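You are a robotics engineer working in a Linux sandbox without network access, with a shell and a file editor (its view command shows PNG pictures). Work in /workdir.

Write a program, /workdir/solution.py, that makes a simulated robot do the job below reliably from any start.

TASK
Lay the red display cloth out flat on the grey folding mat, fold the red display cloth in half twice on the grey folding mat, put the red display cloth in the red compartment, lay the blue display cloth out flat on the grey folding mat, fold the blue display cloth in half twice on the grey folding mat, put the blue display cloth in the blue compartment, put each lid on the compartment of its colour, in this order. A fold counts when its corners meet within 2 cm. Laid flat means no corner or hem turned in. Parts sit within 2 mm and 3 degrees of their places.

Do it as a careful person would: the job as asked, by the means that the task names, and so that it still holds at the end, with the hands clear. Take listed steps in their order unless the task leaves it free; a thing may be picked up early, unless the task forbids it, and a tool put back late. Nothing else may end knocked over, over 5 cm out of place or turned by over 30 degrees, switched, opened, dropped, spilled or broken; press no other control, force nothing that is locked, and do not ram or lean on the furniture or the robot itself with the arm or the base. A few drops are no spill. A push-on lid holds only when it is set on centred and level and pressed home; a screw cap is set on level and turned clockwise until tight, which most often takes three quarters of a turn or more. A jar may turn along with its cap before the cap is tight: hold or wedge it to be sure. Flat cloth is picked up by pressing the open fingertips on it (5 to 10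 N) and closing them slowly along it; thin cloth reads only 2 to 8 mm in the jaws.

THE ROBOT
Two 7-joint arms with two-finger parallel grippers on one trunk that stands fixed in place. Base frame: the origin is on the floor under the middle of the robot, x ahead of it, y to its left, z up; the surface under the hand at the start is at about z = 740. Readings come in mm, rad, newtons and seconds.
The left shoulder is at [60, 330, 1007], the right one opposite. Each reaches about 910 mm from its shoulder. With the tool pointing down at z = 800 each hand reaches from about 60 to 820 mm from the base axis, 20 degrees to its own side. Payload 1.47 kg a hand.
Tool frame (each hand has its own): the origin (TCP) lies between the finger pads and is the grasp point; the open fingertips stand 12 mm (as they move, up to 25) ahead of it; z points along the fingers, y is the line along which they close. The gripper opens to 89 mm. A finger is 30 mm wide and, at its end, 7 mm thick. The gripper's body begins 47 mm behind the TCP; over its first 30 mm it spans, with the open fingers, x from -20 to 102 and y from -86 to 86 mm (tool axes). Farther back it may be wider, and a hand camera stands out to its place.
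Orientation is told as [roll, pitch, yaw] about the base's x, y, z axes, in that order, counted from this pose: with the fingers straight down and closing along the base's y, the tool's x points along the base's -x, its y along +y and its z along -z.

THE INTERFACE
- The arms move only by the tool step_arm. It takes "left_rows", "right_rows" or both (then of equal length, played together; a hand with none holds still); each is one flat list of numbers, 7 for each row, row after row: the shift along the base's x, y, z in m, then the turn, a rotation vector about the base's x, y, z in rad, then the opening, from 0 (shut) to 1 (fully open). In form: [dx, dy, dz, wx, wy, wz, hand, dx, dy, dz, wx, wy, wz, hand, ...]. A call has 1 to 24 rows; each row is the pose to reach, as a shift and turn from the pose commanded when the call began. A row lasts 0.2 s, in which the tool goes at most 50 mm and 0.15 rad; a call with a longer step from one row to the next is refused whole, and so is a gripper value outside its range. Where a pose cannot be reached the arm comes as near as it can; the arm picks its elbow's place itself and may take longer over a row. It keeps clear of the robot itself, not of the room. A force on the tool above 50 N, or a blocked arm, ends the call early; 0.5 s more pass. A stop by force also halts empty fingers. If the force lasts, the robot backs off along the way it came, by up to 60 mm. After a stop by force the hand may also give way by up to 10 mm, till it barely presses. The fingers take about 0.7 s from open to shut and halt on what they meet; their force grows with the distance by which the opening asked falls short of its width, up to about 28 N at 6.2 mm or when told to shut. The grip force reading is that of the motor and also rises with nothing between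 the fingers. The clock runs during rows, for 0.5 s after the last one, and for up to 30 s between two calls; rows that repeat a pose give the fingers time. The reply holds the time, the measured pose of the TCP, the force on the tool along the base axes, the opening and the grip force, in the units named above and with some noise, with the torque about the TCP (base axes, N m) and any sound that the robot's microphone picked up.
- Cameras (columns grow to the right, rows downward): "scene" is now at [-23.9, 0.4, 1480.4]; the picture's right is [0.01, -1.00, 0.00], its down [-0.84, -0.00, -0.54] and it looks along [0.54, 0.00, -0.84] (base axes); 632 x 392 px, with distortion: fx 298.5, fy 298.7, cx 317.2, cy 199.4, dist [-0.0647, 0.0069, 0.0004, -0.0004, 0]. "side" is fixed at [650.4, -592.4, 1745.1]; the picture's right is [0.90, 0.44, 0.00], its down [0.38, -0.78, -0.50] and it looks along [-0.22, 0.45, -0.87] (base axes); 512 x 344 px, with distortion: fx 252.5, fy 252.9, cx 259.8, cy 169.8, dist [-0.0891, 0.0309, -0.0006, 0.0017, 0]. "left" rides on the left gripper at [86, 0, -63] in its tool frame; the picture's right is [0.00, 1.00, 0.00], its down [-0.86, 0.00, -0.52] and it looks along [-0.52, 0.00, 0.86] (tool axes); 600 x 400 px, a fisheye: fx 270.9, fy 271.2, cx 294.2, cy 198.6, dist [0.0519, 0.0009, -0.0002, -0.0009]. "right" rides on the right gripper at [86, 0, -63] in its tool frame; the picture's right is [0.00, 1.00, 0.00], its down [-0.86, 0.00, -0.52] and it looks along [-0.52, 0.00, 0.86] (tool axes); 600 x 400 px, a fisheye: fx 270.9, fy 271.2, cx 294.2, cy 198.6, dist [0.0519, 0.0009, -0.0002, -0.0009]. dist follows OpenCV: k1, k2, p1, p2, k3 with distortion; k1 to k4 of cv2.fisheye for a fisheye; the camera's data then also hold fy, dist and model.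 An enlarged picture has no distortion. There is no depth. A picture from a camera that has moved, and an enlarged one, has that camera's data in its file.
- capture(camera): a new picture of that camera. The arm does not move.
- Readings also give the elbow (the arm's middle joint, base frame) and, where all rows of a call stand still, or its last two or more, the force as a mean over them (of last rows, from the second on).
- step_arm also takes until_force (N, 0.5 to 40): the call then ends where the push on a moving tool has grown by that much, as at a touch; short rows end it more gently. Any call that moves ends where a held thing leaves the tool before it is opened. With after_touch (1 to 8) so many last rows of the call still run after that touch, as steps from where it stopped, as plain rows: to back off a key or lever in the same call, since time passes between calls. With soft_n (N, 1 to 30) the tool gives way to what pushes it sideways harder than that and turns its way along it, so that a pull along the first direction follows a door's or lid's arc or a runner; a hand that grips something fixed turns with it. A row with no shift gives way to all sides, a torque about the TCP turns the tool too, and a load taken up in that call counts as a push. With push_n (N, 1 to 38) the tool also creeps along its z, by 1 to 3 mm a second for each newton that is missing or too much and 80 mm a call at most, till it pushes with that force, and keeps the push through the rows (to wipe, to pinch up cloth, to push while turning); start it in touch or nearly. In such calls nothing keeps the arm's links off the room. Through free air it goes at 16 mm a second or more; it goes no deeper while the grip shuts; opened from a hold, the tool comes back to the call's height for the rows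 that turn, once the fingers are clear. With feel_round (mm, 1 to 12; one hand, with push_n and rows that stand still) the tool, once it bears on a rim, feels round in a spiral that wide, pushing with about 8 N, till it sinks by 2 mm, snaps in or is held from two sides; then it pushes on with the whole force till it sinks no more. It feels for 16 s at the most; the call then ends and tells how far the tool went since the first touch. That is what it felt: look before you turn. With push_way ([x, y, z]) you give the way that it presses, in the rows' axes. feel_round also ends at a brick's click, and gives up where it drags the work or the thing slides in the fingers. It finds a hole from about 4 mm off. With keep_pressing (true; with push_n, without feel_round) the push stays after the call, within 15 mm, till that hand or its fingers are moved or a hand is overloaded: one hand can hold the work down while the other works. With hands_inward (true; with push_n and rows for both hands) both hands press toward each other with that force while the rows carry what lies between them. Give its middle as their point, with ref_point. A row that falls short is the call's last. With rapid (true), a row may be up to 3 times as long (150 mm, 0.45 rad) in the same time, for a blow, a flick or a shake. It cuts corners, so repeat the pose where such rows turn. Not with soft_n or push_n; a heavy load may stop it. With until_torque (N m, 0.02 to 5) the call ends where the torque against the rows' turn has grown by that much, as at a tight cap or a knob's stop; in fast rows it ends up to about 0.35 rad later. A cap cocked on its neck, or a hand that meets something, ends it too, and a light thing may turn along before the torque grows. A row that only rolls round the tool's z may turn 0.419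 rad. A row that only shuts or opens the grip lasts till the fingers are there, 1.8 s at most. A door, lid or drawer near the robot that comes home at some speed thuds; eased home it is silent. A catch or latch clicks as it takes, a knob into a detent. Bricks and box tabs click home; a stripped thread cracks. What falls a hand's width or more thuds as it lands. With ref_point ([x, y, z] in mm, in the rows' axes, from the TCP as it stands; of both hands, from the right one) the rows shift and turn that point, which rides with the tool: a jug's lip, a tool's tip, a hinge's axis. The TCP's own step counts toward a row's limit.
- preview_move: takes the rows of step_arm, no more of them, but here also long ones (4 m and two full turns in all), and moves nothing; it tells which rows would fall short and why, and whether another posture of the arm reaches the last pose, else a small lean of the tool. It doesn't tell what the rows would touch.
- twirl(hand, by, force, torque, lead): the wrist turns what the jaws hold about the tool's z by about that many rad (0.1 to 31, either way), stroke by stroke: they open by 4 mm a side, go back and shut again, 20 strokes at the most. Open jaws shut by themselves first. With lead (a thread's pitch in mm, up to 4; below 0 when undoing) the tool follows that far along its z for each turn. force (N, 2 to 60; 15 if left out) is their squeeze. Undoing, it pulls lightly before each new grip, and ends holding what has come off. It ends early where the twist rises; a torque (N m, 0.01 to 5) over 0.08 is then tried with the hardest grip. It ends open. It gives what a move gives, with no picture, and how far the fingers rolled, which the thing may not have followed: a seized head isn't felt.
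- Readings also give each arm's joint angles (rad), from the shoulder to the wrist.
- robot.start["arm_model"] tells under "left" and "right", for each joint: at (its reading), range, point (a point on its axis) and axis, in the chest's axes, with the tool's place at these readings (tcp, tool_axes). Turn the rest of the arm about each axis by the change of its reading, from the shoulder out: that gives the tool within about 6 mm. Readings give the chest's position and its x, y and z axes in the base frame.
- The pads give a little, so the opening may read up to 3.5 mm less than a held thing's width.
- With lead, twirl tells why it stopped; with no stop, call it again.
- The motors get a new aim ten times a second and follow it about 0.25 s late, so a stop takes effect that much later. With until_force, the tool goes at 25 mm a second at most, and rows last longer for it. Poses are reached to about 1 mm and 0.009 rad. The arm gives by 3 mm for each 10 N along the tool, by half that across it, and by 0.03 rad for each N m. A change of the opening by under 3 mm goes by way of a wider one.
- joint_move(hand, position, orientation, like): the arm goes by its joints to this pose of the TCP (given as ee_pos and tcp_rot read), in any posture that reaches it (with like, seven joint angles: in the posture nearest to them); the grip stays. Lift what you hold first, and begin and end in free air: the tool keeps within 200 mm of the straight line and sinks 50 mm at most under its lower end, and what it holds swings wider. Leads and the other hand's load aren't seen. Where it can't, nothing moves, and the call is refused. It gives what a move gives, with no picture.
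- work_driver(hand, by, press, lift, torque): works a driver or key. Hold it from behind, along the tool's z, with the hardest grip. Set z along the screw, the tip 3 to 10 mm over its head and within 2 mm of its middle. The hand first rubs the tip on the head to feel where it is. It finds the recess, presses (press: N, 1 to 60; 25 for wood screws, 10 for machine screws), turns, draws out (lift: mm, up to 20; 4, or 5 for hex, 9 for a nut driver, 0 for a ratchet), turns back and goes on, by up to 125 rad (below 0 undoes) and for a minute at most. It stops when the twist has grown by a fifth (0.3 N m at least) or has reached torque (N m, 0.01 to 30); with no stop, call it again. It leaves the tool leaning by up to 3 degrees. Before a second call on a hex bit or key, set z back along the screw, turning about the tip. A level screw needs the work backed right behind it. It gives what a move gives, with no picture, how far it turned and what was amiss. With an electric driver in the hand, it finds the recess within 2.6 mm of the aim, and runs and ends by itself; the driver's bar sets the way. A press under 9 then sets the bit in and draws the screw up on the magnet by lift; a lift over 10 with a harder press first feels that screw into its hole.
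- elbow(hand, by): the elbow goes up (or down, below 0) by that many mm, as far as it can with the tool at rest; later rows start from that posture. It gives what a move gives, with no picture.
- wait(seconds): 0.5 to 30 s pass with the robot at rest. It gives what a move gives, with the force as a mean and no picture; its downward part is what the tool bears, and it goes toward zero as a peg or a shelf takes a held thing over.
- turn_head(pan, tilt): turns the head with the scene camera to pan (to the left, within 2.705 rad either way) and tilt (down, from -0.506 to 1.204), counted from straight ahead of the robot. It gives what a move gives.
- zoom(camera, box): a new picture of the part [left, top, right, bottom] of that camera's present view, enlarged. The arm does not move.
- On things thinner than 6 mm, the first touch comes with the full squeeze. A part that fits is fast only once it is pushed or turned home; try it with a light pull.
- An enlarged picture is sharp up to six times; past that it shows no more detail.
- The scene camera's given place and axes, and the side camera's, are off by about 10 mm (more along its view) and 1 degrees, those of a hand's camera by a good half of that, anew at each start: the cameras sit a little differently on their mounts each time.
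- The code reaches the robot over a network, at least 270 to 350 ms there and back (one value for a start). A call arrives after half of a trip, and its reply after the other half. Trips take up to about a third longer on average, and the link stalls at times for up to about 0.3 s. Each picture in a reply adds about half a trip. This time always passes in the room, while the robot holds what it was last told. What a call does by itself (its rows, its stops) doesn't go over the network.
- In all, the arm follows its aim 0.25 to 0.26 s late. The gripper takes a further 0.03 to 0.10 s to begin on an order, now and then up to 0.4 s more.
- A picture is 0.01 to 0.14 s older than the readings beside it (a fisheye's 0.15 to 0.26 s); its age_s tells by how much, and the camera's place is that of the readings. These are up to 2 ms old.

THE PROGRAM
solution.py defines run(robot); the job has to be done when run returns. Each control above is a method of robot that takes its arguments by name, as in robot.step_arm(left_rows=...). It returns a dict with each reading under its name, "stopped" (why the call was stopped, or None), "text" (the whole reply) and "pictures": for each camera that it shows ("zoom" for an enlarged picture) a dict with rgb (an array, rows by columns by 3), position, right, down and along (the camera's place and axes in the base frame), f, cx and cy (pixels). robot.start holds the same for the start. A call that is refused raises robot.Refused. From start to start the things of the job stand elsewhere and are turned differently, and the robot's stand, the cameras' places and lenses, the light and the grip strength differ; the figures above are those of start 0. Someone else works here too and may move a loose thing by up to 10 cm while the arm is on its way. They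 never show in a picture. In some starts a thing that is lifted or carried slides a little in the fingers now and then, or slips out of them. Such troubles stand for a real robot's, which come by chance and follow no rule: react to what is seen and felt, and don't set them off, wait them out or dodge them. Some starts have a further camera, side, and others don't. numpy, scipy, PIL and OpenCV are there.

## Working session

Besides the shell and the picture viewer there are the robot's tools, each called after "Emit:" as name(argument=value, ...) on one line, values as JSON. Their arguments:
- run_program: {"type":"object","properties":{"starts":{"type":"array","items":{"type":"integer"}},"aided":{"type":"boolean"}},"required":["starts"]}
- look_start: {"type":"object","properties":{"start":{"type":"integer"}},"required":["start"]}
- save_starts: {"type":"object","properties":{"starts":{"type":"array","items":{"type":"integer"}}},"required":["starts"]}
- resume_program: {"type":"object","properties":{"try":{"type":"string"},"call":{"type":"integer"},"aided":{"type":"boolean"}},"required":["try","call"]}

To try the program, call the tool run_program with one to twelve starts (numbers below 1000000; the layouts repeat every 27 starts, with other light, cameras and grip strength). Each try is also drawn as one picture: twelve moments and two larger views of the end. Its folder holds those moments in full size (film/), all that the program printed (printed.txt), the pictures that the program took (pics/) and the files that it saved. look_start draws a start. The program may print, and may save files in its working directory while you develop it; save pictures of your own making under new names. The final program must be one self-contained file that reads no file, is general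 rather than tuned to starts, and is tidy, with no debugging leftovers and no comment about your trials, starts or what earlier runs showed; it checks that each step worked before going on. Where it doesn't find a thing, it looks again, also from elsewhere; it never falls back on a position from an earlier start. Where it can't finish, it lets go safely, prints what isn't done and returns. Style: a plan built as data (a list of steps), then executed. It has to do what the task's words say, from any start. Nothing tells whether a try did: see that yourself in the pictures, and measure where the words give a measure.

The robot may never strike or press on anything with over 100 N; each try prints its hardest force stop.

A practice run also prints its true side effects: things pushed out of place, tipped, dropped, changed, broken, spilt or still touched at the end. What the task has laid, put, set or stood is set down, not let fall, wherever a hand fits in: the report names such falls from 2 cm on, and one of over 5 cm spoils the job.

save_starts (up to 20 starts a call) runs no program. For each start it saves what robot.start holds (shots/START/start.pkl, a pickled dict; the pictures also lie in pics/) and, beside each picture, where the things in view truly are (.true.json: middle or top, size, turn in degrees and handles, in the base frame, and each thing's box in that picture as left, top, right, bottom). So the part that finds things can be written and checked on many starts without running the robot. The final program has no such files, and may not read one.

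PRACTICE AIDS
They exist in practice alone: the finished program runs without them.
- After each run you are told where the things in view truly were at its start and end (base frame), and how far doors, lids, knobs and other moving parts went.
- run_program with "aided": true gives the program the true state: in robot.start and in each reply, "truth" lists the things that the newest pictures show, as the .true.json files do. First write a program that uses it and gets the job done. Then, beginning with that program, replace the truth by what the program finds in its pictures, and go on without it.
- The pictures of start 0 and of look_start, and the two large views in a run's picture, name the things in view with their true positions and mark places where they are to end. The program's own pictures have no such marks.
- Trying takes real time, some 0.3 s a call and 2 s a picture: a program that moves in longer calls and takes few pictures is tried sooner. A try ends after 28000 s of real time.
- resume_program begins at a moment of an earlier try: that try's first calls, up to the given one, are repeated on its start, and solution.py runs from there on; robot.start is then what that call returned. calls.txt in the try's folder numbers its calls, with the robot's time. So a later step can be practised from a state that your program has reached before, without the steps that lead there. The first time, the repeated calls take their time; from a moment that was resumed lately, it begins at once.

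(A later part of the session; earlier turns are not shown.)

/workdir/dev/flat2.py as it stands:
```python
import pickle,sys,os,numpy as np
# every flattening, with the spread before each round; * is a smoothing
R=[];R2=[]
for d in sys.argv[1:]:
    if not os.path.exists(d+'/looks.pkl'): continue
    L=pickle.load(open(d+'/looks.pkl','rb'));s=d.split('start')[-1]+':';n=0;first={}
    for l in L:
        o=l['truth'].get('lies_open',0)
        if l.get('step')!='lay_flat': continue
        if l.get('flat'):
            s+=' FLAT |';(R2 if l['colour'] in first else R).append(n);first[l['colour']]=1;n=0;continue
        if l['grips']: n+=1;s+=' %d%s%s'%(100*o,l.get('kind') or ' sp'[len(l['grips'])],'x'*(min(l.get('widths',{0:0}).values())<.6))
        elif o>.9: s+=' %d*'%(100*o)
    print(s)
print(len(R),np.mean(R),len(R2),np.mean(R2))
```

Emit:
run_program(starts=[54,55,56,58,59,60,66,68,71,73,74,76], aided=true)

```text
start 54: the program ran to its end; ended at 1413 s after 486 calls; force stops 0; side effects: display cloth red is still touched; picture: runs/062_start54/film.png
truly, at the start (base frame, mm): red display cloth middle [363.0, 348.0, 761.0], its own corners [[402.0, 351.0, 743.0], [421.0, 288.0, 744.0], [406.0, 251.0, 743.0], [281.0, 377.0, 742.0]], 24% lying open; grey folding mat top [440.0, 86.0, 742.0], turned -90.0 degrees; red compartment top [337.0, -197.0, 746.0], turned -90.0 degrees; blue display cloth middle [593.0, 397.0, 760.0], its own corners [[570.0, 419.0, 741.0], [584.0, 476.0, 759.0], [686.0, 464.0, 745.0], [530.0, 369.0, 760.0]], 22% lying open; blue compartment top [513.0, -197.0, 746.0], turned -90.0 degrees; red box lid middle [592.0, -411.0, 756.0], turned 166.0 degrees; blue box lid middle [346.0, -426.0, 756.0],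 turned -175.0 degrees; cloth box middle [425.0, -197.0, 762.0], turned -90.0 degrees
truly, at the end (base frame, mm): red display cloth middle [469.0, 77.0, 748.0], its own corners [[370.0, 201.0, 773.0], [373.0, -47.0, 779.0], [592.0, -45.0, 759.0], [570.0, 198.0, 758.0]], 86% lying open; grey folding mat top [440.0, 86.0, 742.0], turned -90.0 degrees; red compartment top [337.0, -197.0, 746.0], turned -90.0 degrees; blue display cloth middle [593.0, 397.0, 760.0], its own corners [[570.0, 419.0, 741.0], [584.0, 476.0, 759.0], [686.0, 464.0, 745.0], [530.0, 369.0, 760.0]], 22% lying open; blue compartment top [513.0, -197.0, 746.0], turned -90.0 degrees; red box lid middle [592.0, -411.0, 756.0], turned 166.0 degrees; blue box lid middle [346.0, -426.0, 756.0], turned -175.0 degrees; cloth box middle [425.0, -197.0, 762.0], turned -90.0 degrees

start 55: the program ran to its end; ended at 1459 s after 483 calls; force stops 0; side effects: none; picture: runs/062_start55/film.png
truly, at the start (base frame, mm): red display cloth middle [379.0, 241.0, 761.0], its own corners [[408.0, 240.0, 741.0], [431.0, 178.0, 755.0], [381.0, 148.0, 741.0], [429.0, 313.0, 741.0]], 20% lying open; grey folding mat top [490.0, -64.0, 742.0], turned -90.0 degrees; red compartment top [387.0, -347.0, 746.0], turned -90.0 degrees; blue display cloth middle [625.0, 241.0, 758.0], its own corners [[593.0, 259.0, 743.0], [595.0, 328.0, 754.0], [597.0, 331.0, 743.0], [695.0, 175.0, 742.0]], 27% lying open; blue compartment top [563.0, -347.0, 746.0], turned -90.0 degrees; red box lid middle [632.0, -575.0, 756.0], turned 83.0 degrees; blue box lid middle [403.0, -572.0, 756.0], turned -116.0 degrees; cloth box middle [475.0, -347.0, 762.0], turned -90.0 degrees
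truly, at the end (base frame, mm): red display cloth middle [385.0, -348.0, 752.0], its own corners [[327.0, -292.0, 750.0], [332.0, -280.0, 747.0], [325.0, -291.0, 762.0], [322.0, -290.0, 754.0]], 27% lying open; grey folding mat top [490.0, -64.0, 742.0], turned -90.0 degrees; red compartment top [387.0, -347.0, 746.0], turned -90.0 degrees; blue display cloth middle [448.0, -35.0, 752.0], its own corners [[457.0, -93.0, 755.0], [435.0, -63.0, 748.0], [396.0, 92.0, 750.0], [498.0, 92.0, 743.0]], 44% lying open; blue compartment top [563.0, -347.0, 746.0], turned -90.0 degrees; red box lid middle [632.0, -575.0, 756.0], turned 83.0 degrees; blue box lid middle [403.0, -572.0, 756.0], turned -116.0 degrees; cloth box middle [475.0, -347.0, 762.0], turned -90.0 degrees

start 56: the program ran to its end; ended at 1432 s after 499 calls; force stops 0; side effects: none; picture: runs/062_start56/film.png
truly, at the start (base frame, mm): red display cloth middle [585.0, 423.0, 760.0], its own corners [[606.0, 408.0, 741.0], [622.0, 351.0, 760.0], [584.0, 317.0, 741.0], [546.0, 505.0, 741.0]], 21% lying open; grey folding mat top [640.0, 86.0, 742.0], turned -90.0 degrees; red compartment top [537.0, -197.0, 746.0], turned -90.0 degrees; blue display cloth middle [784.0, 397.0, 758.0], its own corners [[757.0, 434.0, 742.0], [774.0, 485.0, 758.0], [900.0, 467.0, 741.0], [766.0, 307.0, 742.0]], 31% lying open; blue compartment top [713.0, -197.0, 746.0], turned -90.0 degrees; red box lid middle [824.0, -422.0, 756.0], turned -76.0 degrees; blue box lid middle [568.0, -455.0, 756.0], turned -102.0 degrees; cloth box middle [625.0, -197.0, 762.0], turned -90.0 degrees
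truly, at the end (base frame, mm): red display cloth middle [544.0, -197.0, 753.0], its own corners [[491.0, -136.0, 747.0], [492.0, -140.0, 749.0], [483.0, -126.0, 755.0], [491.0, -147.0, 763.0]], 25% lying open; grey folding mat top [640.0, 86.0, 742.0], turned -90.0 degrees; red compartment top [537.0, -197.0, 746.0], turned -90.0 degrees; blue display cloth middle [608.0, 110.0, 750.0], its own corners [[531.0, 189.0, 751.0], [600.0, -33.0, 760.0], [585.0, -21.0, 746.0], [560.0, 222.0, 743.0]], 39% lying open; blue compartment top [713.0, -197.0, 746.0], turned -90.0 degrees; red box lid middle [824.0, -422.0, 756.0], turned -76.0 degrees; blue box lid middle [568.0, -455.0, 756.0], turned -102.0 degrees; cloth box middle [625.0, -197.0, 762.0], turned -90.0 degrees

start 58: the program ran to its end; ended at 1398 s after 453 calls; force stops 0; side effects: display cloth red is still touched; picture: runs/062_start58/film.png
truly, at the start (base frame, mm): red display cloth middle [428.0, 344.0, 761.0], its own corners [[455.0, 324.0, 741.0], [434.0, 263.0, 758.0], [375.0, 241.0, 744.0], [393.0, 419.0, 742.0]], 24% lying open; grey folding mat top [490.0, 86.0, 742.0], turned -90.0 degrees; red compartment top [387.0, -197.0, 746.0], turned -90.0 degrees; blue display cloth middle [621.0, 428.0, 761.0], its own corners [[603.0, 453.0, 742.0], [625.0, 505.0, 753.0], [720.0, 486.0, 741.0], [545.0, 415.0, 741.0]], 22% lying open; blue compartment top [563.0, -197.0, 746.0], turned -90.0 degrees; red box lid middle [599.0, -419.0, 756.0], turned 156.0 degrees; blue box lid middle [378.0, -419.0, 756.0], turned -90.0 degrees; cloth box middle [475.0, -197.0, 762.0], turned -90.0 degrees
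truly, at the end (base frame, mm): red display cloth middle [475.0, 78.0, 915.0], its own corners [[461.0, 196.0, 792.0], [481.0, 189.0, 1022.0], [482.0, -45.0, 1018.0], [450.0, -45.0, 809.0]], 11% lying open; grey folding mat top [490.0, 86.0, 742.0], turned -90.0 degrees; red compartment top [387.0, -197.0, 746.0], turned -90.0 degrees; blue display cloth middle [621.0, 428.0, 761.0], its own corners [[603.0, 453.0, 742.0], [625.0, 505.0, 753.0], [720.0, 486.0, 741.0], [545.0, 415.0, 741.0]], 22% lying open; blue compartment top [563.0, -197.0, 746.0], turned -90.0 degrees; red box lid middle [599.0, -419.0, 756.0], turned 156.0 degrees; blue box lid middle [378.0, -419.0, 756.0], turned -90.0 degrees; cloth box middle [475.0, -197.0, 762.0], turned -90.0 degrees

start 59: the program ran to its end; ended at 1345 s after 458 calls; force stops 0; side effects: none; picture: runs/062_start59/film.png
truly, at the start (base frame, mm): red display cloth middle [469.0, 235.0, 756.0], its own corners [[495.0, 223.0, 742.0], [491.0, 168.0, 749.0], [411.0, 131.0, 748.0], [556.0, 242.0, 741.0]], 25% lying open; grey folding mat top [490.0, -64.0, 742.0], turned -90.0 degrees; red compartment top [387.0, -347.0, 746.0], turned -90.0 degrees; blue display cloth middle [595.0, 196.0, 758.0], its own corners [[572.0, 228.0, 743.0], [578.0, 295.0, 762.0], [622.0, 293.0, 749.0], [649.0, 104.0, 743.0]], 28% lying open; blue compartment top [563.0, -347.0, 746.0], turned -90.0 degrees; red box lid middle [762.0, -580.0, 756.0], turned -136.0 degrees; blue box lid middle [466.0, -611.0, 756.0], turned 5.0 degrees; cloth box middle [475.0, -347.0, 762.0], turned -90.0 degrees
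truly, at the end (base frame, mm): red display cloth middle [469.0, -49.0, 745.0], its own corners [[346.0, -179.0, 744.0], [367.0, 63.0, 747.0], [588.0, 82.0, 753.0], [583.0, -154.0, 750.0]], 89% lying open; grey folding mat top [490.0, -64.0, 742.0], turned -90.0 degrees; red compartment top [387.0, -347.0, 746.0], turned -90.0 degrees; blue display cloth middle [595.0, 196.0, 758.0], its own corners [[572.0, 228.0, 743.0], [578.0, 295.0, 762.0], [622.0, 293.0, 749.0], [649.0, 104.0, 743.0]], 28% lying open; blue compartment top [563.0, -347.0, 746.0], turned -90.0 degrees; red box lid middle [762.0, -580.0, 756.0], turned -136.0 degrees; blue box lid middle [466.0, -611.0, 756.0], turned 5.0 degrees; cloth box middle [475.0, -347.0, 762.0], turned -90.0 degrees

start 60: the program ran to its end; ended at 1370 s after 433 calls; force stops 0; side effects: none; picture: runs/062_start60/film.png
truly, at the start (base frame, mm): red display cloth middle [502.0, 316.0, 763.0], its own corners [[526.0, 314.0, 742.0], [557.0, 274.0, 752.0], [484.0, 218.0, 741.0], [514.0, 385.0, 811.0]], 17% lying open; grey folding mat top [590.0, 36.0, 742.0], turned -90.0 degrees; red compartment top [487.0, -247.0, 746.0], turned -90.0 degrees; blue display cloth middle [655.0, 340.0, 757.0], its own corners [[626.0, 366.0, 741.0], [628.0, 425.0, 755.0], [673.0, 426.0, 749.0], [633.0, 243.0, 755.0]], 26% lying open; blue compartment top [663.0, -247.0, 746.0], turned -90.0 degrees; red box lid middle [741.0, -482.0, 756.0], turned 63.0 degrees; blue box lid middle [488.0, -485.0, 756.0], turned -117.0 degrees; cloth box middle [575.0, -247.0, 762.0], turned -90.0 degrees
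truly, at the end (base frame, mm): red display cloth middle [526.0, 81.0, 756.0], its own corners [[502.0, 86.0, 743.0], [540.0, -74.0, 743.0], [455.0, 35.0, 750.0], [520.0, 233.0, 767.0]], 43% lying open; grey folding mat top [590.0, 36.0, 742.0], turned -90.0 degrees; red compartment top [487.0, -247.0, 746.0], turned -90.0 degrees; blue display cloth middle [655.0, 340.0, 757.0], its own corners [[626.0, 366.0, 741.0], [628.0, 425.0, 755.0], [673.0, 426.0, 749.0], [633.0, 243.0, 755.0]], 26% lying open; blue compartment top [663.0, -247.0, 746.0], turned -90.0 degrees; red box lid middle [741.0, -482.0, 756.0], turned 63.0 degrees; blue box lid middle [488.0, -485.0, 756.0], turned -117.0 degrees

start 66: the program ran to its end; ended at 1035 s after 398 calls; force stops 0; side effects: none; picture: runs/062_start66/film.png
truly, at the start (base frame, mm): red display cloth middle [513.0, 293.0, 756.0], its own corners [[529.0, 293.0, 742.0], [522.0, 239.0, 741.0], [473.0, 188.0, 741.0], [581.0, 354.0, 760.0]], 28% lying open; grey folding mat top [540.0, -14.0, 742.0], turned -90.0 degrees; red compartment top [437.0, -297.0, 746.0], turned -90.0 degrees; blue display cloth middle [613.0, 294.0, 760.0], its own corners [[590.0, 311.0, 741.0], [587.0, 373.0, 762.0], [635.0, 382.0, 741.0], [531.0, 275.0, 768.0]], 23% lying open; blue compartment top [613.0, -297.0, 746.0], turned -90.0 degrees; red box lid middle [723.0, -538.0, 756.0], turned -145.0 degrees; blue box lid middle [469.0, -505.0, 756.0], turned -87.0 degrees; cloth box middle [525.0, -297.0, 762.0], turned -90.0 degrees
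truly, at the end (base frame, mm): red display cloth middle [429.0, -298.0, 751.0], its own corners [[362.0, -247.0, 751.0], [369.0, -233.0, 747.0], [367.0, -248.0, 765.0], [362.0, -245.0, 752.0]], 27% lying open; grey folding mat top [540.0, -14.0, 742.0], turned -90.0 degrees; red compartment top [436.0, -297.0, 746.0], turned -90.0 degrees; blue display cloth middle [608.0, -298.0, 752.0], its own corners [[538.0, -245.0, 752.0], [547.0, -245.0, 758.0], [542.0, -242.0, 747.0], [541.0, -248.0, 748.0]], 26% lying open; blue compartment top [612.0, -297.0, 746.0], turned -90.0 degrees; red box lid middle [436.0, -298.0, 794.0], turned 180.0 degrees; blue box lid middle [611.0, -296.0, 794.0], turned -90.0 degrees; cloth box middle [524.0, -297.0, 762.0], turned -90.0 degrees

start 68: the program ran to its end; ended at 1396 s after 481 calls; force stops 0; side effects: display cloth blue is still touched; picture: runs/062_start68/film.png
truly, at the start (base frame, mm): red display cloth middle [364.0, 158.0, 758.0], its own corners [[410.0, 174.0, 743.0], [441.0, 123.0, 753.0], [321.0, 41.0, 744.0], [349.0, 232.0, 761.0]], 27% lying open; grey folding mat top [440.0, -114.0, 742.0], turned -90.0 degrees; red compartment top [337.0, -397.0, 746.0], turned -90.0 degrees; blue display cloth middle [606.0, 197.0, 759.0], its own corners [[587.0, 214.0, 742.0], [613.0, 259.0, 742.0], [709.0, 243.0, 743.0], [636.0, 125.0, 741.0]], 22% lying open; blue compartment top [513.0, -397.0, 746.0], turned -90.0 degrees; red box lid middle [589.0, -642.0, 756.0], turned -169.0 degrees; blue box lid middle [351.0, -633.0, 756.0], turned -167.0 degrees; cloth box middle [425.0, -397.0, 762.0], turned -90.0 degrees
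truly, at the end (base frame, mm): red display cloth middle [335.0, -404.0, 752.0], its own corners [[275.0, -339.0, 755.0], [284.0, -337.0, 757.0], [278.0, -339.0, 753.0], [277.0, -350.0, 751.0]], 26% lying open; grey folding mat top [440.0, -114.0, 742.0], turned -90.0 degrees; red compartment top [337.0, -397.0, 746.0], turned -90.0 degrees; blue display cloth middle [479.0, -109.0, 745.0], its own corners [[610.0, -5.0, 755.0], [563.0, -244.0, 743.0], [334.0, -219.0, 743.0], [375.0, 27.0, 743.0]], 91% lying open; blue compartment top [513.0, -397.0, 746.0], turned -90.0 degrees; red box lid middle [589.0, -642.0, 756.0], turned -169.0 degrees; blue box lid middle [351.0, -633.0, 756.0], turned -167.0 degrees; cloth box middle [425.0, -397.0, 762.0], turned -90.0 degrees

start 71: the program ran to its end; ended at 1425 s after 474 calls; force stops 0; side effects: display cloth blue is still touched; picture: runs/062_start71/film.png
truly, at the start (base frame, mm): red display cloth middle [357.0, 250.0, 757.0], its own corners [[415.0, 264.0, 743.0], [439.0, 208.0, 741.0], [390.0, 131.0, 761.0], [260.0, 303.0, 741.0]], 37% lying open; grey folding mat top [490.0, -14.0, 742.0], turned -90.0 degrees; red compartment top [387.0, -297.0, 746.0], turned -90.0 degrees; blue display cloth middle [639.0, 256.0, 759.0], its own corners [[607.0, 273.0, 741.0], [618.0, 333.0, 754.0], [672.0, 357.0, 763.0], [559.0, 261.0, 741.0]], 25% lying open; blue compartment top [563.0, -297.0, 746.0], turned -90.0 degrees; red box lid middle [736.0, -549.0, 756.0], turned 4.0 degrees; blue box lid middle [399.0, -511.0, 756.0], turned 92.0 degrees
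truly, at the end (base frame, mm): red display cloth middle [377.0, -294.0, 753.0], its own corners [[324.0, -232.0, 757.0], [316.0, -237.0, 756.0], [316.0, -230.0, 759.0], [314.0, -241.0, 750.0]], 24% lying open; grey folding mat top [490.0, -14.0, 742.0], turned -90.0 degrees; red compartment top [387.0, -297.0, 746.0], turned -90.0 degrees; blue display cloth middle [431.0, 9.0, 750.0], its own corners [[376.0, 114.0, 764.0], [554.0, 6.0, 743.0], [378.0, -144.0, 768.0], [376.0, 99.0, 766.0]], 51% lying open; blue compartment top [563.0, -297.0, 746.0], turned -90.0 degrees; red box lid middle [736.0, -549.0, 756.0], turned 4.0 degrees; blue box lid middle [399.0, -511.0, 756.0], turned 92.0 degrees; cloth box middle [475.0, -297.0, 762.0], turned -90.0 degrees

start 73: the program ran to its end; ended at 1420 s after 510 calls; force stops 0; side effects: none; picture: runs/062_start73/film.png
truly, at the start (base frame, mm): red display cloth middle [352.0, 232.0, 758.0], its own corners [[381.0, 215.0, 742.0], [377.0, 164.0, 747.0], [293.0, 129.0, 741.0], [340.0, 291.0, 759.0]], 22% lying open; grey folding mat top [440.0, -114.0, 742.0], turned -90.0 degrees; red compartment top [337.0, -397.0, 746.0], turned -90.0 degrees; blue display cloth middle [625.0, 154.0, 760.0], its own corners [[588.0, 179.0, 741.0], [611.0, 235.0, 750.0], [668.0, 257.0, 745.0], [571.0, 105.0, 779.0]], 22% lying open; blue compartment top [513.0, -397.0, 746.0], turned -90.0 degrees; red box lid middle [528.0, -625.0, 756.0], turned -89.0 degrees; blue box lid middle [318.0, -595.0, 756.0], turned -95.0 degrees
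truly, at the end (base frame, mm): red display cloth middle [346.0, -86.0, 749.0], its own corners [[271.0, 56.0, 742.0], [421.0, -26.0, 750.0], [424.0, -236.0, 752.0], [398.0, -12.0, 745.0]], 45% lying open; grey folding mat top [440.0, -114.0, 742.0], turned -90.0 degrees; red compartment top [337.0, -397.0, 746.0], turned -90.0 degrees; blue display cloth middle [625.0, 154.0, 760.0], its own corners [[588.0, 179.0, 741.0], [611.0, 235.0, 750.0], [668.0, 257.0, 745.0], [571.0, 105.0, 779.0]], 22% lying open; blue compartment top [513.0, -397.0, 746.0], turned -90.0 degrees; red box lid middle [528.0, -625.0, 756.0], turned -89.0 degrees; blue box lid middle [318.0, -595.0, 756.0], turned -95.0 degrees

start 74: the program ran to its end; ended at 1371 s after 434 calls; force stops 0; side effects: display cloth red is still touched; picture: runs/062_start74/film.png
truly, at the start (base frame, mm): red display cloth middle [378.0, 362.0, 757.0], its own corners [[404.0, 332.0, 741.0], [395.0, 277.0, 752.0], [261.0, 318.0, 741.0], [452.0, 399.0, 754.0]], 27% lying open; grey folding mat top [490.0, 36.0, 742.0], turned -90.0 degrees; red compartment top [387.0, -247.0, 746.0], turned -90.0 degrees; blue display cloth middle [604.0, 343.0, 760.0], its own corners [[591.0, 357.0, 742.0], [611.0, 407.0, 752.0], [674.0, 432.0, 741.0], [534.0, 368.0, 741.0]], 21% lying open; blue compartment top [563.0, -247.0, 746.0], turned -90.0 degrees; red box lid middle [595.0, -493.0, 756.0], turned 100.0 degrees; blue box lid middle [389.0, -455.0, 756.0], turned -177.0 degrees; cloth box middle [475.0, -247.0, 762.0], turned -90.0 degrees
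truly, at the end (base frame, mm): red display cloth middle [522.0, 49.0, 771.0], its own corners [[578.0, 148.0, 746.0], [565.0, -6.0, 826.0], [553.0, -22.0, 829.0], [578.0, 146.0, 743.0]], 30% lying open; grey folding mat top [490.0, 36.0, 742.0], turned -90.0 degrees; red compartment top [387.0, -247.0, 746.0], turned -90.0 degrees; blue display cloth middle [604.0, 343.0, 760.0], its own corners [[591.0, 357.0, 742.0], [611.0, 407.0, 752.0], [674.0, 432.0, 741.0], [534.0, 368.0, 741.0]], 21% lying open; blue compartment top [563.0, -247.0, 746.0], turned -90.0 degrees; red box lid middle [595.0, -493.0, 756.0], turned 100.0 degrees; blue box lid middle [389.0, -455.0, 756.0], turned -177.0 degrees; cloth box middle [475.0, -247.0, 762.0], turned -90.0 degrees

start 76: the program ran to its end; ended at 1485 s after 507 calls; force stops 0; side effects: none; picture: runs/062_start76/film.png
truly, at the start (base frame, mm): red display cloth middle [437.0, 264.0, 757.0], its own corners [[451.0, 260.0, 742.0], [477.0, 213.0, 748.0], [414.0, 140.0, 745.0], [514.0, 341.0, 741.0]], 28% lying open; grey folding mat top [490.0, -14.0, 742.0], turned -90.0 degrees; red compartment top [387.0, -297.0, 746.0], turned -90.0 degrees; blue display cloth middle [594.0, 302.0, 762.0], its own corners [[572.0, 318.0, 742.0], [572.0, 380.0, 757.0], [615.0, 408.0, 742.0], [553.0, 237.0, 768.0]], 19% lying open; blue compartment top [563.0, -297.0, 746.0], turned -90.0 degrees; red box lid middle [694.0, -547.0, 756.0], turned 107.0 degrees; blue box lid middle [452.0, -535.0, 756.0], turned -114.0 degrees; cloth box middle [475.0, -297.0, 762.0], turned -90.0 degrees
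truly, at the end (base frame, mm): red display cloth middle [411.0, 92.0, 760.0], its own corners [[336.0, 42.0, 744.0], [460.0, 77.0, 746.0], [511.0, 107.0, 781.0], [317.0, 103.0, 758.0]], 28% lying open; grey folding mat top [490.0, -14.0, 742.0], turned -90.0 degrees; red compartment top [387.0, -297.0, 746.0], turned -90.0 degrees; blue display cloth middle [594.0, 303.0, 762.0], its own corners [[572.0, 318.0, 742.0], [572.0, 380.0, 757.0], [615.0, 407.0, 742.0], [553.0, 238.0, 768.0]], 19% lying open; blue compartment top [563.0, -297.0, 746.0], turned -90.0 degrees; red box lid middle [694.0, -547.0, 756.0], turned 107.0 degrees; blue box lid middle [452.0, -535.0, 756.0], turned -114.0 degrees
```

```bash
cd /workdir; S=1 python3 dev/story.py runs/062* | cut -c1-200
```

```text
54:
  r114 R3(-11,3,13) L7(1,-1,2) R str[-5,4,1|-2,-3,17] M14:11/17[1,-1,1|-3,3,1|6,-3,14] M2:11/17 B19:8/18[-3,4,0|-5,6,1|-2,-1,17] X168  
  r268 R6(-5,6,2) L12(1,-7,2) N str[-3,-1,16|3,-18,26] M27:23/28[2,-8,2|2,0,13|18,-14,17] X296  
  r319 R12(13,7,9) L14(-2,-9,-8) R str[2,-13,-8|-3,-28,23] X347 four [138 131 152 116] -2,-9,-7|12,-13,-10|18,-11,14 
  r422 R22(15,11,3) L11(-8,3,7) X435  
55:
  r57 R4(8,4,3) L8(6,-3,2) N str[5,6,12|4,-1,19] M22:10/13[4,-1,1|6,8,8|7,1,9] X85  
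  r118 R8(-3,2,6) L6(-1,1,5) R str[1,10,7|3,3,16] M11:10/15[-1,2,1|1,10,6|4,4,14] M13:9/15 B4:14/20[-12,5,3|-10,10,7|-11,7,15] OK 
  b217 R6(-6,1,8) L2(-3,-4,2) N str[-6,-2,4|5,-19,17] M24:21/25[-3,-5,2|-6,-3,4|8,-18,16] X245  
  b268 R5(4,2,9) L10(1,-12,10) R X281 the blue cloth no longer lies ready for it. X407 the blue cloth does not come flat. 
  b422 R8(0,4,-2) L6(-5,-4,10) N str[-45,-27,2|-2,-19,3] X450 four [137 129 147 135] -4,-4,7|-44,-29,2|-3,-16,3 
56:
  r95 R5(11,6,4) L3(-3,-4,3) R str[-5,15,12|-12,-8,18] X125 four [139 145 133 151] -4,-3,2|17,20,1|28,7,14 
  r213 R12(5,5,5) L6(-2,-2,4) N str[8,6,9|1,-8,18] M15:14/19[-2,-1,2|9,6,7|5,-7,17] M10:13/19 B16:22/24[-4,-1,2|10,8,8|-11,0,16] OK <miss> 
  b351 R14(16,2,8) L7(3,-3,0) R str[14,12,1|-3,15,16] M53:22/23[4,-2,0|16,15,0|12,17,10] X382  
  b450 R10(13,6,-1) L5(-8,-5,18) N str[4,16,5|-4,17,4] M32:26/27[-1,-2,1|15,19,4|10,21,3] X478  
58:
  r52 R4(0,0,12) L4(5,-2,12) R <BUNCH> str[6,-3,8|10,-14,16] M20:20/23[11,-4,5|8,-3,7|14,-14,11] X92  
  r129 R5(1,4,1) L22(18,-9,-6) X142  
  r236 R10(14,-11,8) L8(-5,3,11) N str[3,-7,5|2,-34,17] X266 four [143 129 164 117] -2,4,1|34,1,6|18,-21,6 
  r309 R10(6,4,2) L9(-2,4,12) R str[7,3,5|4,-1,8] M42:29/29[1,4,2|29,4,1|28,0,2] X338  
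  r398 R4(4,5,10) L6(-4,-3,9) N str[5,14,3|5,2,7] M22:17/17[-3,-1,2|5,14,0|8,1,4] X426  
59:
  r69 R10(11,-7,-8) L6(8,-3,12) N str[0,-12,4|10,-20,20] M25:25/30[10,-3,11|1,-13,5|15,-20,16] X99  
  r141 R8(-8,4,2) L8(11,-2,8) R str[17,-10,20|15,-10,21] M24:26/30[14,0,4|24,-9,16|19,-9,12] X169  
  r231 R22(-24,7,9) L7(11,0,8) X246  
  r303 R8(-7,2,7) L10(11,-4,10) N str[-4,-9,11|6,-23,20] M32:24/29[16,-2,3|9,-5,7|20,-13,16] X334  
  r370 R15(-14,10,1) L7(0,16,0) R str[0,22,11|10,20,20] M41:24/27[-2,24,-3|1,21,9|12,20,14] X399  
60:
  r106 R12(7,8,10) L6(-2,1,1) R str[-6,10,0|-24,17,29] M19:12/12[-2,3,1|-3,12,1|-6,8,6] X134  
  r238 R8(2,5,4) L7(-1,3,1) N X251 the red cloth no longer lies ready for it. 
  r326 R25(26,17,10) L8(-5,2,-1) X339  
  r363 R5(-1,5,6) L10(-9,5,7) R str[0,19,0|0,17,5] M22:21/21[-9,9,3|4,21,0|3,19,2] X391  
66:
  r109 R8(1,4,1) L8(-5,-1,3) R X123 the red cloth no longer lies ready for it. 
  r177 R6(-2,3,11) L5(-1,-1,5) N str[-1,3,4|-2,-5,16] M10:7/16[-2,0,2|-1,3,3|0,-4,16] M6:5/16 B17:16/24[-14,8,4|-12,8,5|-15,3,18] OK 
  b257 R5(-1,5,2) L4(-1,0,2) R str[0,5,4|-4,2,10] M8:6/10[-2,1,1|0,6,3|-1,3,9] M4:5/9 B9:9/12[-6,1,1|-3,4,5|-3,-5,11] OK OK OK 
68:
  r92 R7(3,4,1) L5(1,-6,2) R str[3,7,9|3,3,13] M22:12/12[2,-4,2|3,8,4|6,4,6] X122  
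  r145 X158 half [116 260 117 262]  R(-41,-1,4) L(-15,-7,16) 
  r185 R4(0,2,2) L7(-7,0,8) N str[0,6,9|-4,13,11] M32:29/31[-5,0,2|18,12,2|15,21,13] X214  
  r281 R6(-1,-1,9) L2(4,-6,13) R str[-14,7,3|4,-11,12] X310 four [134 134 149 135] 11,-6,8|-11,6,1|28,-17,8 
  r384 R4(3,1,4) L5(-12,-4,10) N str[5,1,3|3,-5,4] M13:13/14[-6,0,-1|4,1,3|5,-7,4] M7:13/14 B9:15/16[-11,1,-2|0,3,2|2,-6,4] OK 
71:
  r101 R6(-1,3,0) L7(13,-11,8) N str[11,-6,6|14,-17,6] M8:23/24[16,-10,6|12,-7,5|16,-17,5] M7:24/25 B10:13/15[11,-2,9|4,-2,6|9,-10,7] OK <miss> 
  b238 R4(1,-1,2) L5(-6,-5,12) R str[-6,20,4|-4,16,5] M21:20/20[-3,2,3|-5,19,4|-3,15,5] X266  
  b305 R6(0,4,5) L9(-6,1,3) N str[15,17,1|-10,32,26] X335 four [139 138 131 147] -6,3,1|21,18,-1|16,24,9 
  b401 R9(-5,3,4) L4(-2,-2,2) R str[1,8,8|1,6,12] M20:10/14[-1,-2,2|1,8,8|4,7,11] X429  
73:
  r87 R8(2,8,4) L13(-3,3,2) N str[14,10,9|6,10,21] M22:20/24[-4,7,1|15,12,5|11,11,18] X119  
  r142 R8(6,6,14) L2(4,0,3) R str[7,-4,-1|0,-5,16] M16:11/15[3,1,2|10,-4,-1|5,-4,13] M13:11/18 X187 the box has moved. 
  r227 X241 half [131 255 136 260]  R(10,6,5) L(19,-8,6) 
  r302 R11(8,4,2) L8(-8,1,1) N str[-4,13,2|-1,-6,2] M22:20/20[-10,5,-2|-4,14,1|7,-3,-1] X331  
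  r357 R12(7,9,7) L8(0,3,9) R <BUNCH> str[10,10,2|4,16,0] M21:20/20[-1,3,3|11,11,3|7,19,0] X397  
  r429 <miss> X437 the red cloth no longer lies ready for it. 
  r458 R17(12,9,0) L7(-1,2,3) N str[16,-4,6|4,0,7] X487 four [137 133 157 129] -2,3,1|29,-3,1|23,2,1 
74:
  r64 R7(-7,4,14) L8(0,-8,1) R X77 the red cloth no longer lies ready for it. 
  r113 R4(1,0,2) L8(-2,-2,9) N str[9,7,14|-3,5,10] M22:13/15[0,-3,5|9,7,10|4,7,10] X141  <a move ended early: stopped in row 17 (right hand): the held> X261 the red cloth does not come flat. 
  r285 R8(-6,5,1) L3(2,-2,11) R str[2,0,12|6,-3,14] M23:8/15[2,-2,6|2,0,11|8,-2,13] X315  
  r416 R3(1,3,2) L6(1,1,4) N 
76:
  r69 R18(14,7,2) L7(4,2,0) R str[13,4,6|1,7,10] M28:19/19[6,2,0|18,5,0|11,8,9] X98  <a move ended early: stopped in row 4 (right hand): the held > 
  r135 R32(30,15,0) L10(4,1,3) X149  <a move ended early: stopped in row 9 (right hand): the held > <a move ended early: stopped in row 5 (left hand): the arm wa> <a move ended early: stopped in row 8
```

```bash
cd /workdir; S=1 python3 dev/story.py runs/062_start76 | cut -c1-900; python3 dev/f6.py runs/062* | cut -c1-200; python3 dev/flat2.py runs/062* | cut -c1-220
```

```text
76:
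  r69 R18(14,7,2) L7(4,2,0) R str[13,4,6|1,7,10] M28:19/19[6,2,0|18,5,0|11,8,9] X98  <a move ended early: stopped in row 4 (right hand): the held > 
  r135 R32(30,15,0) L10(4,1,3) X149  <a move ended early: stopped in row 9 (right hand): the held > <a move ended early: stopped in row 5 (left hand): the arm wa> <a move ended early: stopped in row 8 (left hand): the held t> <a move ended early: stopped in row 8 (left hand): the held t> <a move ended early: stopped in row 9 (left hand): the held t> <a move ended early: stopped in row 9 (left hand): the held t> <a move ended early: stopped in row 9 (left hand): the held t> <a move ended early: stopped in row 8 (left hand): the held t> <a move ended early: stopped in row 9 (left hand): the held t> <a move ended early: stopped in row 7 (left hand): the held t> <a move ended early: stopped in row 7 (left hand): the held t> X249 the red cloth does not come flat. <a move ended early: stopped in row 6 (left hand): the held t> <a move ended early: stopped in row 12 (left hand): the held > <a mo
62_54 143 L [3.6] [3.6] R [-11   3  13] L [ 1 -1  2] len [-11. 254.] mid [-3.5  0.5] L3-4 [ -3.   7. -16.] 17
62_54 296 L [3.1] [3.1] R [-5  6  2] L [ 1 -7  2] len [  9.  247.5] mid [-2.  -5.5] L3-4 [ -6.  17. -10.] 28
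62_54 347 L [4.0] [3.6] R [13  7  9] L [-2 -9 -8] len [-28.5 242. ] mid [  0.5 -16. ] L3-4 [  5.  15. -31.] 29
62_55 85 L [2.6] [2.6] R [8 4 3] L [ 6 -3  2] len [-11.  253.5] mid [2. 3.] L3-4 [ 1.  7. -7.] 13
62_55 146 L [3.0] [3.0] R [-3  2  6] L [-1  1  5] len [  0.  253.5] mid [2.5 5.5] L3-4 [-2.  7. -9.] 15
62_55 245 L [7.9] [3.5] R [-6  1  8] L [-3 -4  2] len [-16.5 253.5] mid [ 1. -8.] L3-4 [-11.  17. -13.] 25
62_55 450 L [3.1] [3.1] R [ 0  4 -2] L [-5 -4 10] len [ 12.5 245. ] mid [-21.5 -21. ] L3-4 [-43.  -8.  -1.] 53
62_56 125 L [5.3] [3.8] R [11  6  4] L [-3 -4  3] len [  1. 253.] mid [-7.  5.] L3-4 [ 7. 23. -6.] 36
62_56 241 L [3.3] [3.3] R [5 5 5] L [-2 -2  4] len [  8.5 249.5] mid [ 5.5 -1. ] L3-4 [ 7. 14. -9.] 19
62_56 382 L [3.6] [3.3] R [16  2  8] L [ 3 -3  0] len [ 12.5 252.5] mid [ 3.5 14.5] L3-4 [ 17.  -3. -15.] 23
62_56 478 L [4.7] [4.3] R [13  6 -1] L [-8 -5 18] len [  4.5 247.5] mid [ 1. 18.] L3-4 [ 8. -1.  1.] 27
62_58 92 L [3.1] [3.1] R [ 0  0 12] L [ 5 -2 12] len [  1.5 257. ] mid [ 2.5 -6.5] L3-4 [-4. 11. -8.] 23
62_58 266 L [2.6] [2.6] R [ 14 -11   8] L [-5  3 11] len [  3.5 234. ] mid [  4.5 -21. ] L3-4 [  1.  27. -12.] 36
62_58 338 L [8.7] [8.7] R [6 4 2] L [-2  4 12] len [ 14. 249.] mid [ 5.5 -1. ] L3-4 [ 3.  4. -3.] 29
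62_58 426 L [4.7] [4.7] R [ 4  5 10] L [-4 -3  9] len [ -2. 251.] mid [6.5 8.5] L3-4 [ 0. 12. -4.] 17
62_59 99 L [3.1] [3.1] R [11 -7 -8] L [ 8 -3 12] len [ 19.5 240. ] mid [  0. -15.] L3-4 [-10.   8. -16.] 30
62_59 169 L [3.7] [3.7] R [-8  4  2] L [11 -2  8] len [ 17.5 252. ] mid [ 10. -10.] L3-4 [ 2.  0. -1.] 30
62_59 334 L [8.1] [8.1] R [-7  2  7] L [11 -4 10] len [ 21. 252.] mid [ -5.5 -14. ] L3-4 [-10.  14.  -9.] 29
62_59 399 L [3.1] [3.1] R [-14  10   1] L [ 0 16  0] len [  4. 230.] mid [5.5 8.5] L3-4 [-10.   2.  -9.] 27
62_60 134 L [4.8] [4.5] R [ 7  8 10] L [-2  1  1] len [-35.5 248.5] mid [-13.5  12. ] L3-4 [ 18.  -7. -29.] 12
62_60 391 L [6.7] [4.9] R [-1  5  6] L [-9  5  7] len [-16. 250.] mid [ 4.5 13.5] L3-4 [ 0.  2. -5.] 21
62_66 205 L [3.8] [3.8] R [-2  3 11] L [-1 -1  5] len [-21.5 254. ] mid [-0.5 -1.5] L3-4 [  1.   8. -12.] 16
62_66 286 L [3.7] [3.7] R [-1  5  2] L [-1  0  2] len [  2.  251.5] mid [-1.5  3. ] L3-4 [ 4.  3. -6.] 10
62_68 122 R [3.2] [3.2] R [3 4 1] L [ 1 -6  2] len [ -5. 252.] mid [2.5 7. ] L3-4 [ 0.  4. -4.] 12
62_68 214 R [3.3] [3.3] R [0 2 2] L [-7  0  8] len [  6.5 255. ] mid [1.  9.5] L3-4 [ 4. -7. -2.] 31
62_68 310 R [3.8] [3.8] R [-1 -1  9] L [ 4 -6 13] len [ 29.5 251.5] mid [-8.  1.] L3-4 [-18.  18.  -9.] 46
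62_68 412 L [3.7] [3.7] R [3 1 4] L [-12  -4  10] len [ -8.5 249.5] mid [ 6.5 -2. ] L3-4 [ 2.  6. -1.] 14
62_71 129 L [3.2] [3.2] R [-1  3  0] L [ 13 -11   8] len [ 24. 242.] mid [ 5. -7.] L3-4 [-3. 11.  0.] 24
62_71 266 L [4.6] [4.3] R [ 1 -1  2] L [-6 -5 12] len [  0.5 254. ] mid [-3.5 17. ] L3-4 [-2.  4. -1.] 20
62_71 335 L [3.7] [3.7] R [0 4 5] L [-6  1  3] len [ -9.  252.5] mid [ 5.5 23. ] L3-4 [ 25. -15. -25.] 31
62_71 429 L [3.9] [3.6] R [-5  3  4] L [-2 -2  2] len [ 12.5 253.5] mid [1.5 8. ] L3-4 [ 0.  2. -4.] 14
62_73 119 R [3.4] [3.0] R [2 8 4] L [-3  3  2] len [  6.5 253.5] mid [12.   6.5] L3-4 [  8.   0. -12.] 24
62_73 172 R [4.9] [4.6] R [ 6  6 14] L [4 0 3] len [  9. 255.] mid [ 2.5 -5. ] L3-4 [  7.   1. -17.] 15
62_73 331 R [4.2] [4.0] R [8 4 2] L [-8  1  1] len [ -3.  250.5] mid [2.5 1. ] L3-4 [-3. 19.  0.] 20
62_73 397 R [3.4] [3.1] R [7 9 7] L [0 3 9] len [-26.5 251. ] mid [ 7.5 11.5] L3-4 [ 6. -6.  2.] 20
62_73 487 R [6.8] [7.3] R [12  9  0] L [-1  2  3] len [ -4.5 251.5] mid [11.  -3.5] L3-4 [12. -4. -1.] 32
62_74 141 L [4.3] [4.3] R [1 0 2] L [-2 -2  9] len [ -9.5 250. ] mid [3. 7.] L3-4 [12.  2.  4.] 15
62_74 315 L [3.4] [3.4] R [-6  5  1] L [ 2 -2 11] len [ 14.  249.5] mid [ 3.  -0.5] L3-4 [-4.  3. -2.] 15
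62_76 98 L [3.6] [2.9] R [14  7  2] L [4 2 0] len [  5.  251.5] mid [4.5 4.5] L3-4 [12. -3. -4.] 19
51 [-1.  -2.   4.   1.   4.   4.   1.9  2.2] sd [ 6.8  4.7  5.2 11.1  4.4  4.4  0.4  1. ]
39 [-1. -1.  2.  2.  6.  5.  2. -1. 16.] sd [ 6.2  5.6  3.  10.4 10.2  5.2  6.9 14.5  7.1]
54: 24s 34s 49d 46t 74h 94* 94S 94* 94S 95* FLAT | 36s 46s 41d 49t 92* 88h 81h 95* 95S 95* FLAT | 25s 97* FLAT | 25s 21s 47d 52t 57h 94* 95S 95* FLAT | 49sx 47s 47s 46d 48t
55: 20s 42dx 41h FLAT | 26s 95S 96* FLAT | 27s 48d 49t 94* 94S 97* FLAT | 27s 97* FLAT | 50s 36s 56h 80h 85h 85s 37d 45t 80h 96* 55s 51d 46t 96* FLAT | 27sx 26s 37s 44d
56: 21s 33d 46t 76h 93* 96S 95* 94S FLAT | 30s 30s 41d 64h 95* 95S 96* 97S 96* 97S 95* FLAT | 31s 38s 45dx 44s 49d 50t 92* 92S 97* 96S 94* FLAT | 28s 36s 47d 57hx 60h 80h 94* FLAT | 28s 28s
58: 24s 56h 96* FLAT | 26s 50h 96S FLAT | 50s 57h 88h 89h 79S 97* 96S 96* 96S 96* FLAT | 28s 54d 67h 96* FLAT | 28s 27s 36d 47t 83h 96* FLAT | 28s 92S
59: 25s 37d 50tx 60h FLAT | 26s 40h 87h 96* FLAT | 27s 42h 38s 60d 63h 93* FLAT | 49s 52h 88h 94* 94S 96* FLAT | 27s 94S 96* FLAT | 27s 41hx 45s 44d 48t
60: 17s 31s 71h 83h 82s 49d 38t 90S 98* FLAT | 26s 24s 45s 35s 46d 35s 33dx 33s 65h 96* 95S 95* FLAT | 52s 35s 41d 44t 93* 94S 95* 95S 98* FLAT | 49s 89h FLAT | 28sx 23s 28s 48s
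66: 28s 40d 47t 52h 96Sx 95S 96* 97S 96* FLAT | 51s 38d 64h 95* 96S 97* FLAT | 24s 47d 62h FLAT |
68: 27s 47dx 48s 47d 42t 81h 95* FLAT | 27s 95* FLAT | 46s 84h 97* FLAT | 28s 23s 50s 34s 46d 70h 93* FLAT | 27sx 24sx 24s 44d 57h 93* 93S 94* FLAT | 22s 32s 43d 41t 91* 92S
71: 37s 49d 42t 66hx 68h 90S 96* FLAT | 25s 43dx 37s 46d 46t 70h 89S 95* 93S 94* FLAT | 26s 94* 95S 93* FLAT | 28s 38d 26s 53h 96* 96S 96* FLAT | 26s 16s 42d 48h
73: 22s 45dx 43s 33d 37t 94* FLAT | 28s 97* FLAT | 16s 25s 46d 71h FLAT | 50s 52s 27s 41d 49t 89S FLAT | 27s 94* FLAT | 27s 92S 96* FLAT | 92S 96* FLAT | 28s 20s
74: 27s 43d 51t 96* FLAT | 51s 37s 57h 97* FLAT | 27sx 23s 33s 49d 51t 86h 22s 43d 61s 46d 59t 93* 93S 96* 96S 96* FLAT | 26s 27s 32s 40d 45t 90S 91* 92S 93* 94S 93* FLAT |
76: 28s 39d 56hx 60h FLAT | 27s 95* 96S 92* FLAT | 50s 36s 33s 35s 33s 33s 22s 30s 24s 35s 33s 37s 33s 31s 28s 31sx 32s 39s 25s 31s 28s 24s 26s 34s 36s 37s 26s 28s 32s 32s 26s 26s 26s 27s 28s 32s 34s 26s 36s 27s 38s 38s
16 5.25 36 4.416666666666667
```

```bash
cd /workdir; cat dev/pv.py; grep -n "def innermost_hem" -A32 dev/vision.py; grep -n "def find_corner" -A22 dev/vision.py;  grep -n "def squared_corner" -A16 dev/vision.py
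```

```text
exec(open('/workdir/dev/hp.py').read().split('if __name__')[0])
ims=[]
for a in sys.argv[1:]:
    d,n=a.split(':');n=int(n);d='runs/0'+d.replace('_','_start');L={l['n']:l for l in pickle.load(open(d+'/looks.pkl','rb'))}
    n=max(k for k in L if k<=n);c=Cloth(L[n]['outline']);o,v=load(d,n)
    im=TopView(v,c.middle,85,743,.56).colours.rgb.clip(0,255).astype(np.uint8)[:,:,::-1].transpose(1,0,2)[::-1,::-1].copy()
    im=cv2.convertScaleAbs(im,alpha=1.3);cv2.putText(im,a,(5,20),0,.6,(0,0,0),2);ims.append(im)
while len(ims)%5: ims.append(ims[0]*0)
cv2.imwrite('/workdir/pics/m.png',np.vstack([np.hstack(ims[i:i+5]) for i in range(0,len(ims),5)]))
297:def innermost_hem(view, corner, along, inward, z):
298-    """How far in from a corner of the outline the innermost layer ends.
299-
300-    Its hem is a step from shade to light: faint and straight where it lies flat, strong where it stands up in waves.
301-    """
302-    depths, runs, slopes = np.arange(-4, 46, 0.5), np.arange(16.0, 48.0), np.arange(-0.3, 0.31, 0.03)
303-    insets = depths + slopes[:, None, None] * (runs[:, None] - runs.mean())
304-    points = lifted(corner + runs[:, None, None] * along + insets[..., None] * inward, z)
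305-    light = np.log(view.colours(points.reshape(-1, len(depths), 3)).rgb.sum(axis=-1) + 9).reshape(insets.shape)
306-    steps = gaussian_filter1d(light, 1.6, order=1) - gaussian_filter1d(light, 4, order=1)
307-    wavy = np.median(np.where(steps[len(slopes) // 2] > 0.018, depths, 0).max(axis=1))
308-    straight = steps.reshape(len(slopes), 4, -1, len(depths)).mean(axis=2).min(axis=1)
309-    peaks = find_peaks(straight.max(axis=0), height=0.006, distance=6)[0]
310-    return max([wavy - 2, *(depths[k] - 20 * slopes[straight[:, k].argmax()] for k in peaks)])
311-
312-
313-def squared_corner(points, yaw, outward):
314-    """The corner, on the outward side, of the rectangle with that yaw round the points."""
315-    axes = np.array([axis * np.sign(axis @ outward) for axis in Spot(0, 0, yaw).axes])
316-    return (points @ axes.T).max(axis=0) @ axes
317-
318-
319-def find_corner(view, colour, near, yaw, outward, box):
320-    """The squared corner of the cloth that lies close to the place."""
321-    outlines = [outline for outline, _ in TopView(view, near, 45, MAT_Z + 1, 1).without(box, colour).patches(colour, 200)]
322-    corner = squared_corner(np.vstack(outlines), yaw, outward) if outlines else None
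323-    if corner is None or distance(corner, near) > 40:
324-        raise Setback(f"a corner of the {colour} cloth is not where it was")
325-    return corner
326-
327-
328-class Eyes:
329-    """Takes pictures and knows how each camera really sits."""
319:def find_corner(view, colour, near, yaw, outward, box):
320-    """The squared corner of the cloth that lies close to the place."""
321-    outlines = [outline for outline, _ in TopView(view, near, 45, MAT_Z + 1, 1).without(box, colour).patches(colour, 200)]
322-    corner = squared_corner(np.vstack(outlines), yaw, outward) if outlines else None
323-    if corner is None or distance(corner, near) > 40:
324-        raise Setback(f"a corner of the {colour} cloth is not where it was")
325-    return corner
326-
327-
328-class Eyes:
329-    """Takes pictures and knows how each camera really sits."""
330-
331-    def __init__(self, robot, arms):
332-        self.robot, self.arms = robot, arms
333-        self.full = dict(robot.start["pictures"])
334-        self.mount = {camera: np.zeros(6) for camera in self.full}
335-        self.gains = {camera: np.ones(3) for camera in self.full}
336-
337-    def look(self, camera, points=None):
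338-        """A new view from the camera, enlarged round the points if any are given."""
339-        if points is None:
340-            picture = self.full[camera] = self.robot.capture(camera=camera)["pictures"][camera]
341-        else:
313:def squared_corner(points, yaw, outward):
314-    """The corner, on the outward side, of the rectangle with that yaw round the points."""
315-    axes = np.array([axis * np.sign(axis @ outward) for axis in Spot(0, 0, yaw).axes])
316-    return (points @ axes.T).max(axis=0) @ axes
317-
318-
319-def find_corner(view, colour, near, yaw, outward, box):
320-    """The squared corner of the cloth that lies close to the place."""
321-    outlines = [outline for outline, _ in TopView(view, near, 45, MAT_Z + 1, 1).without(box, colour).patches(colour, 200)]
322-    corner = squared_corner(np.vstack(outlines), yaw, outward) if outlines else None
323-    if corner is None or distance(corner, near) > 40:
324-        raise Setback(f"a corner of the {colour} cloth is not where it was")
325-    return corner
326-
327-
328-class Eyes:
329-    """Takes pictures and knows how each camera really sits."""
```

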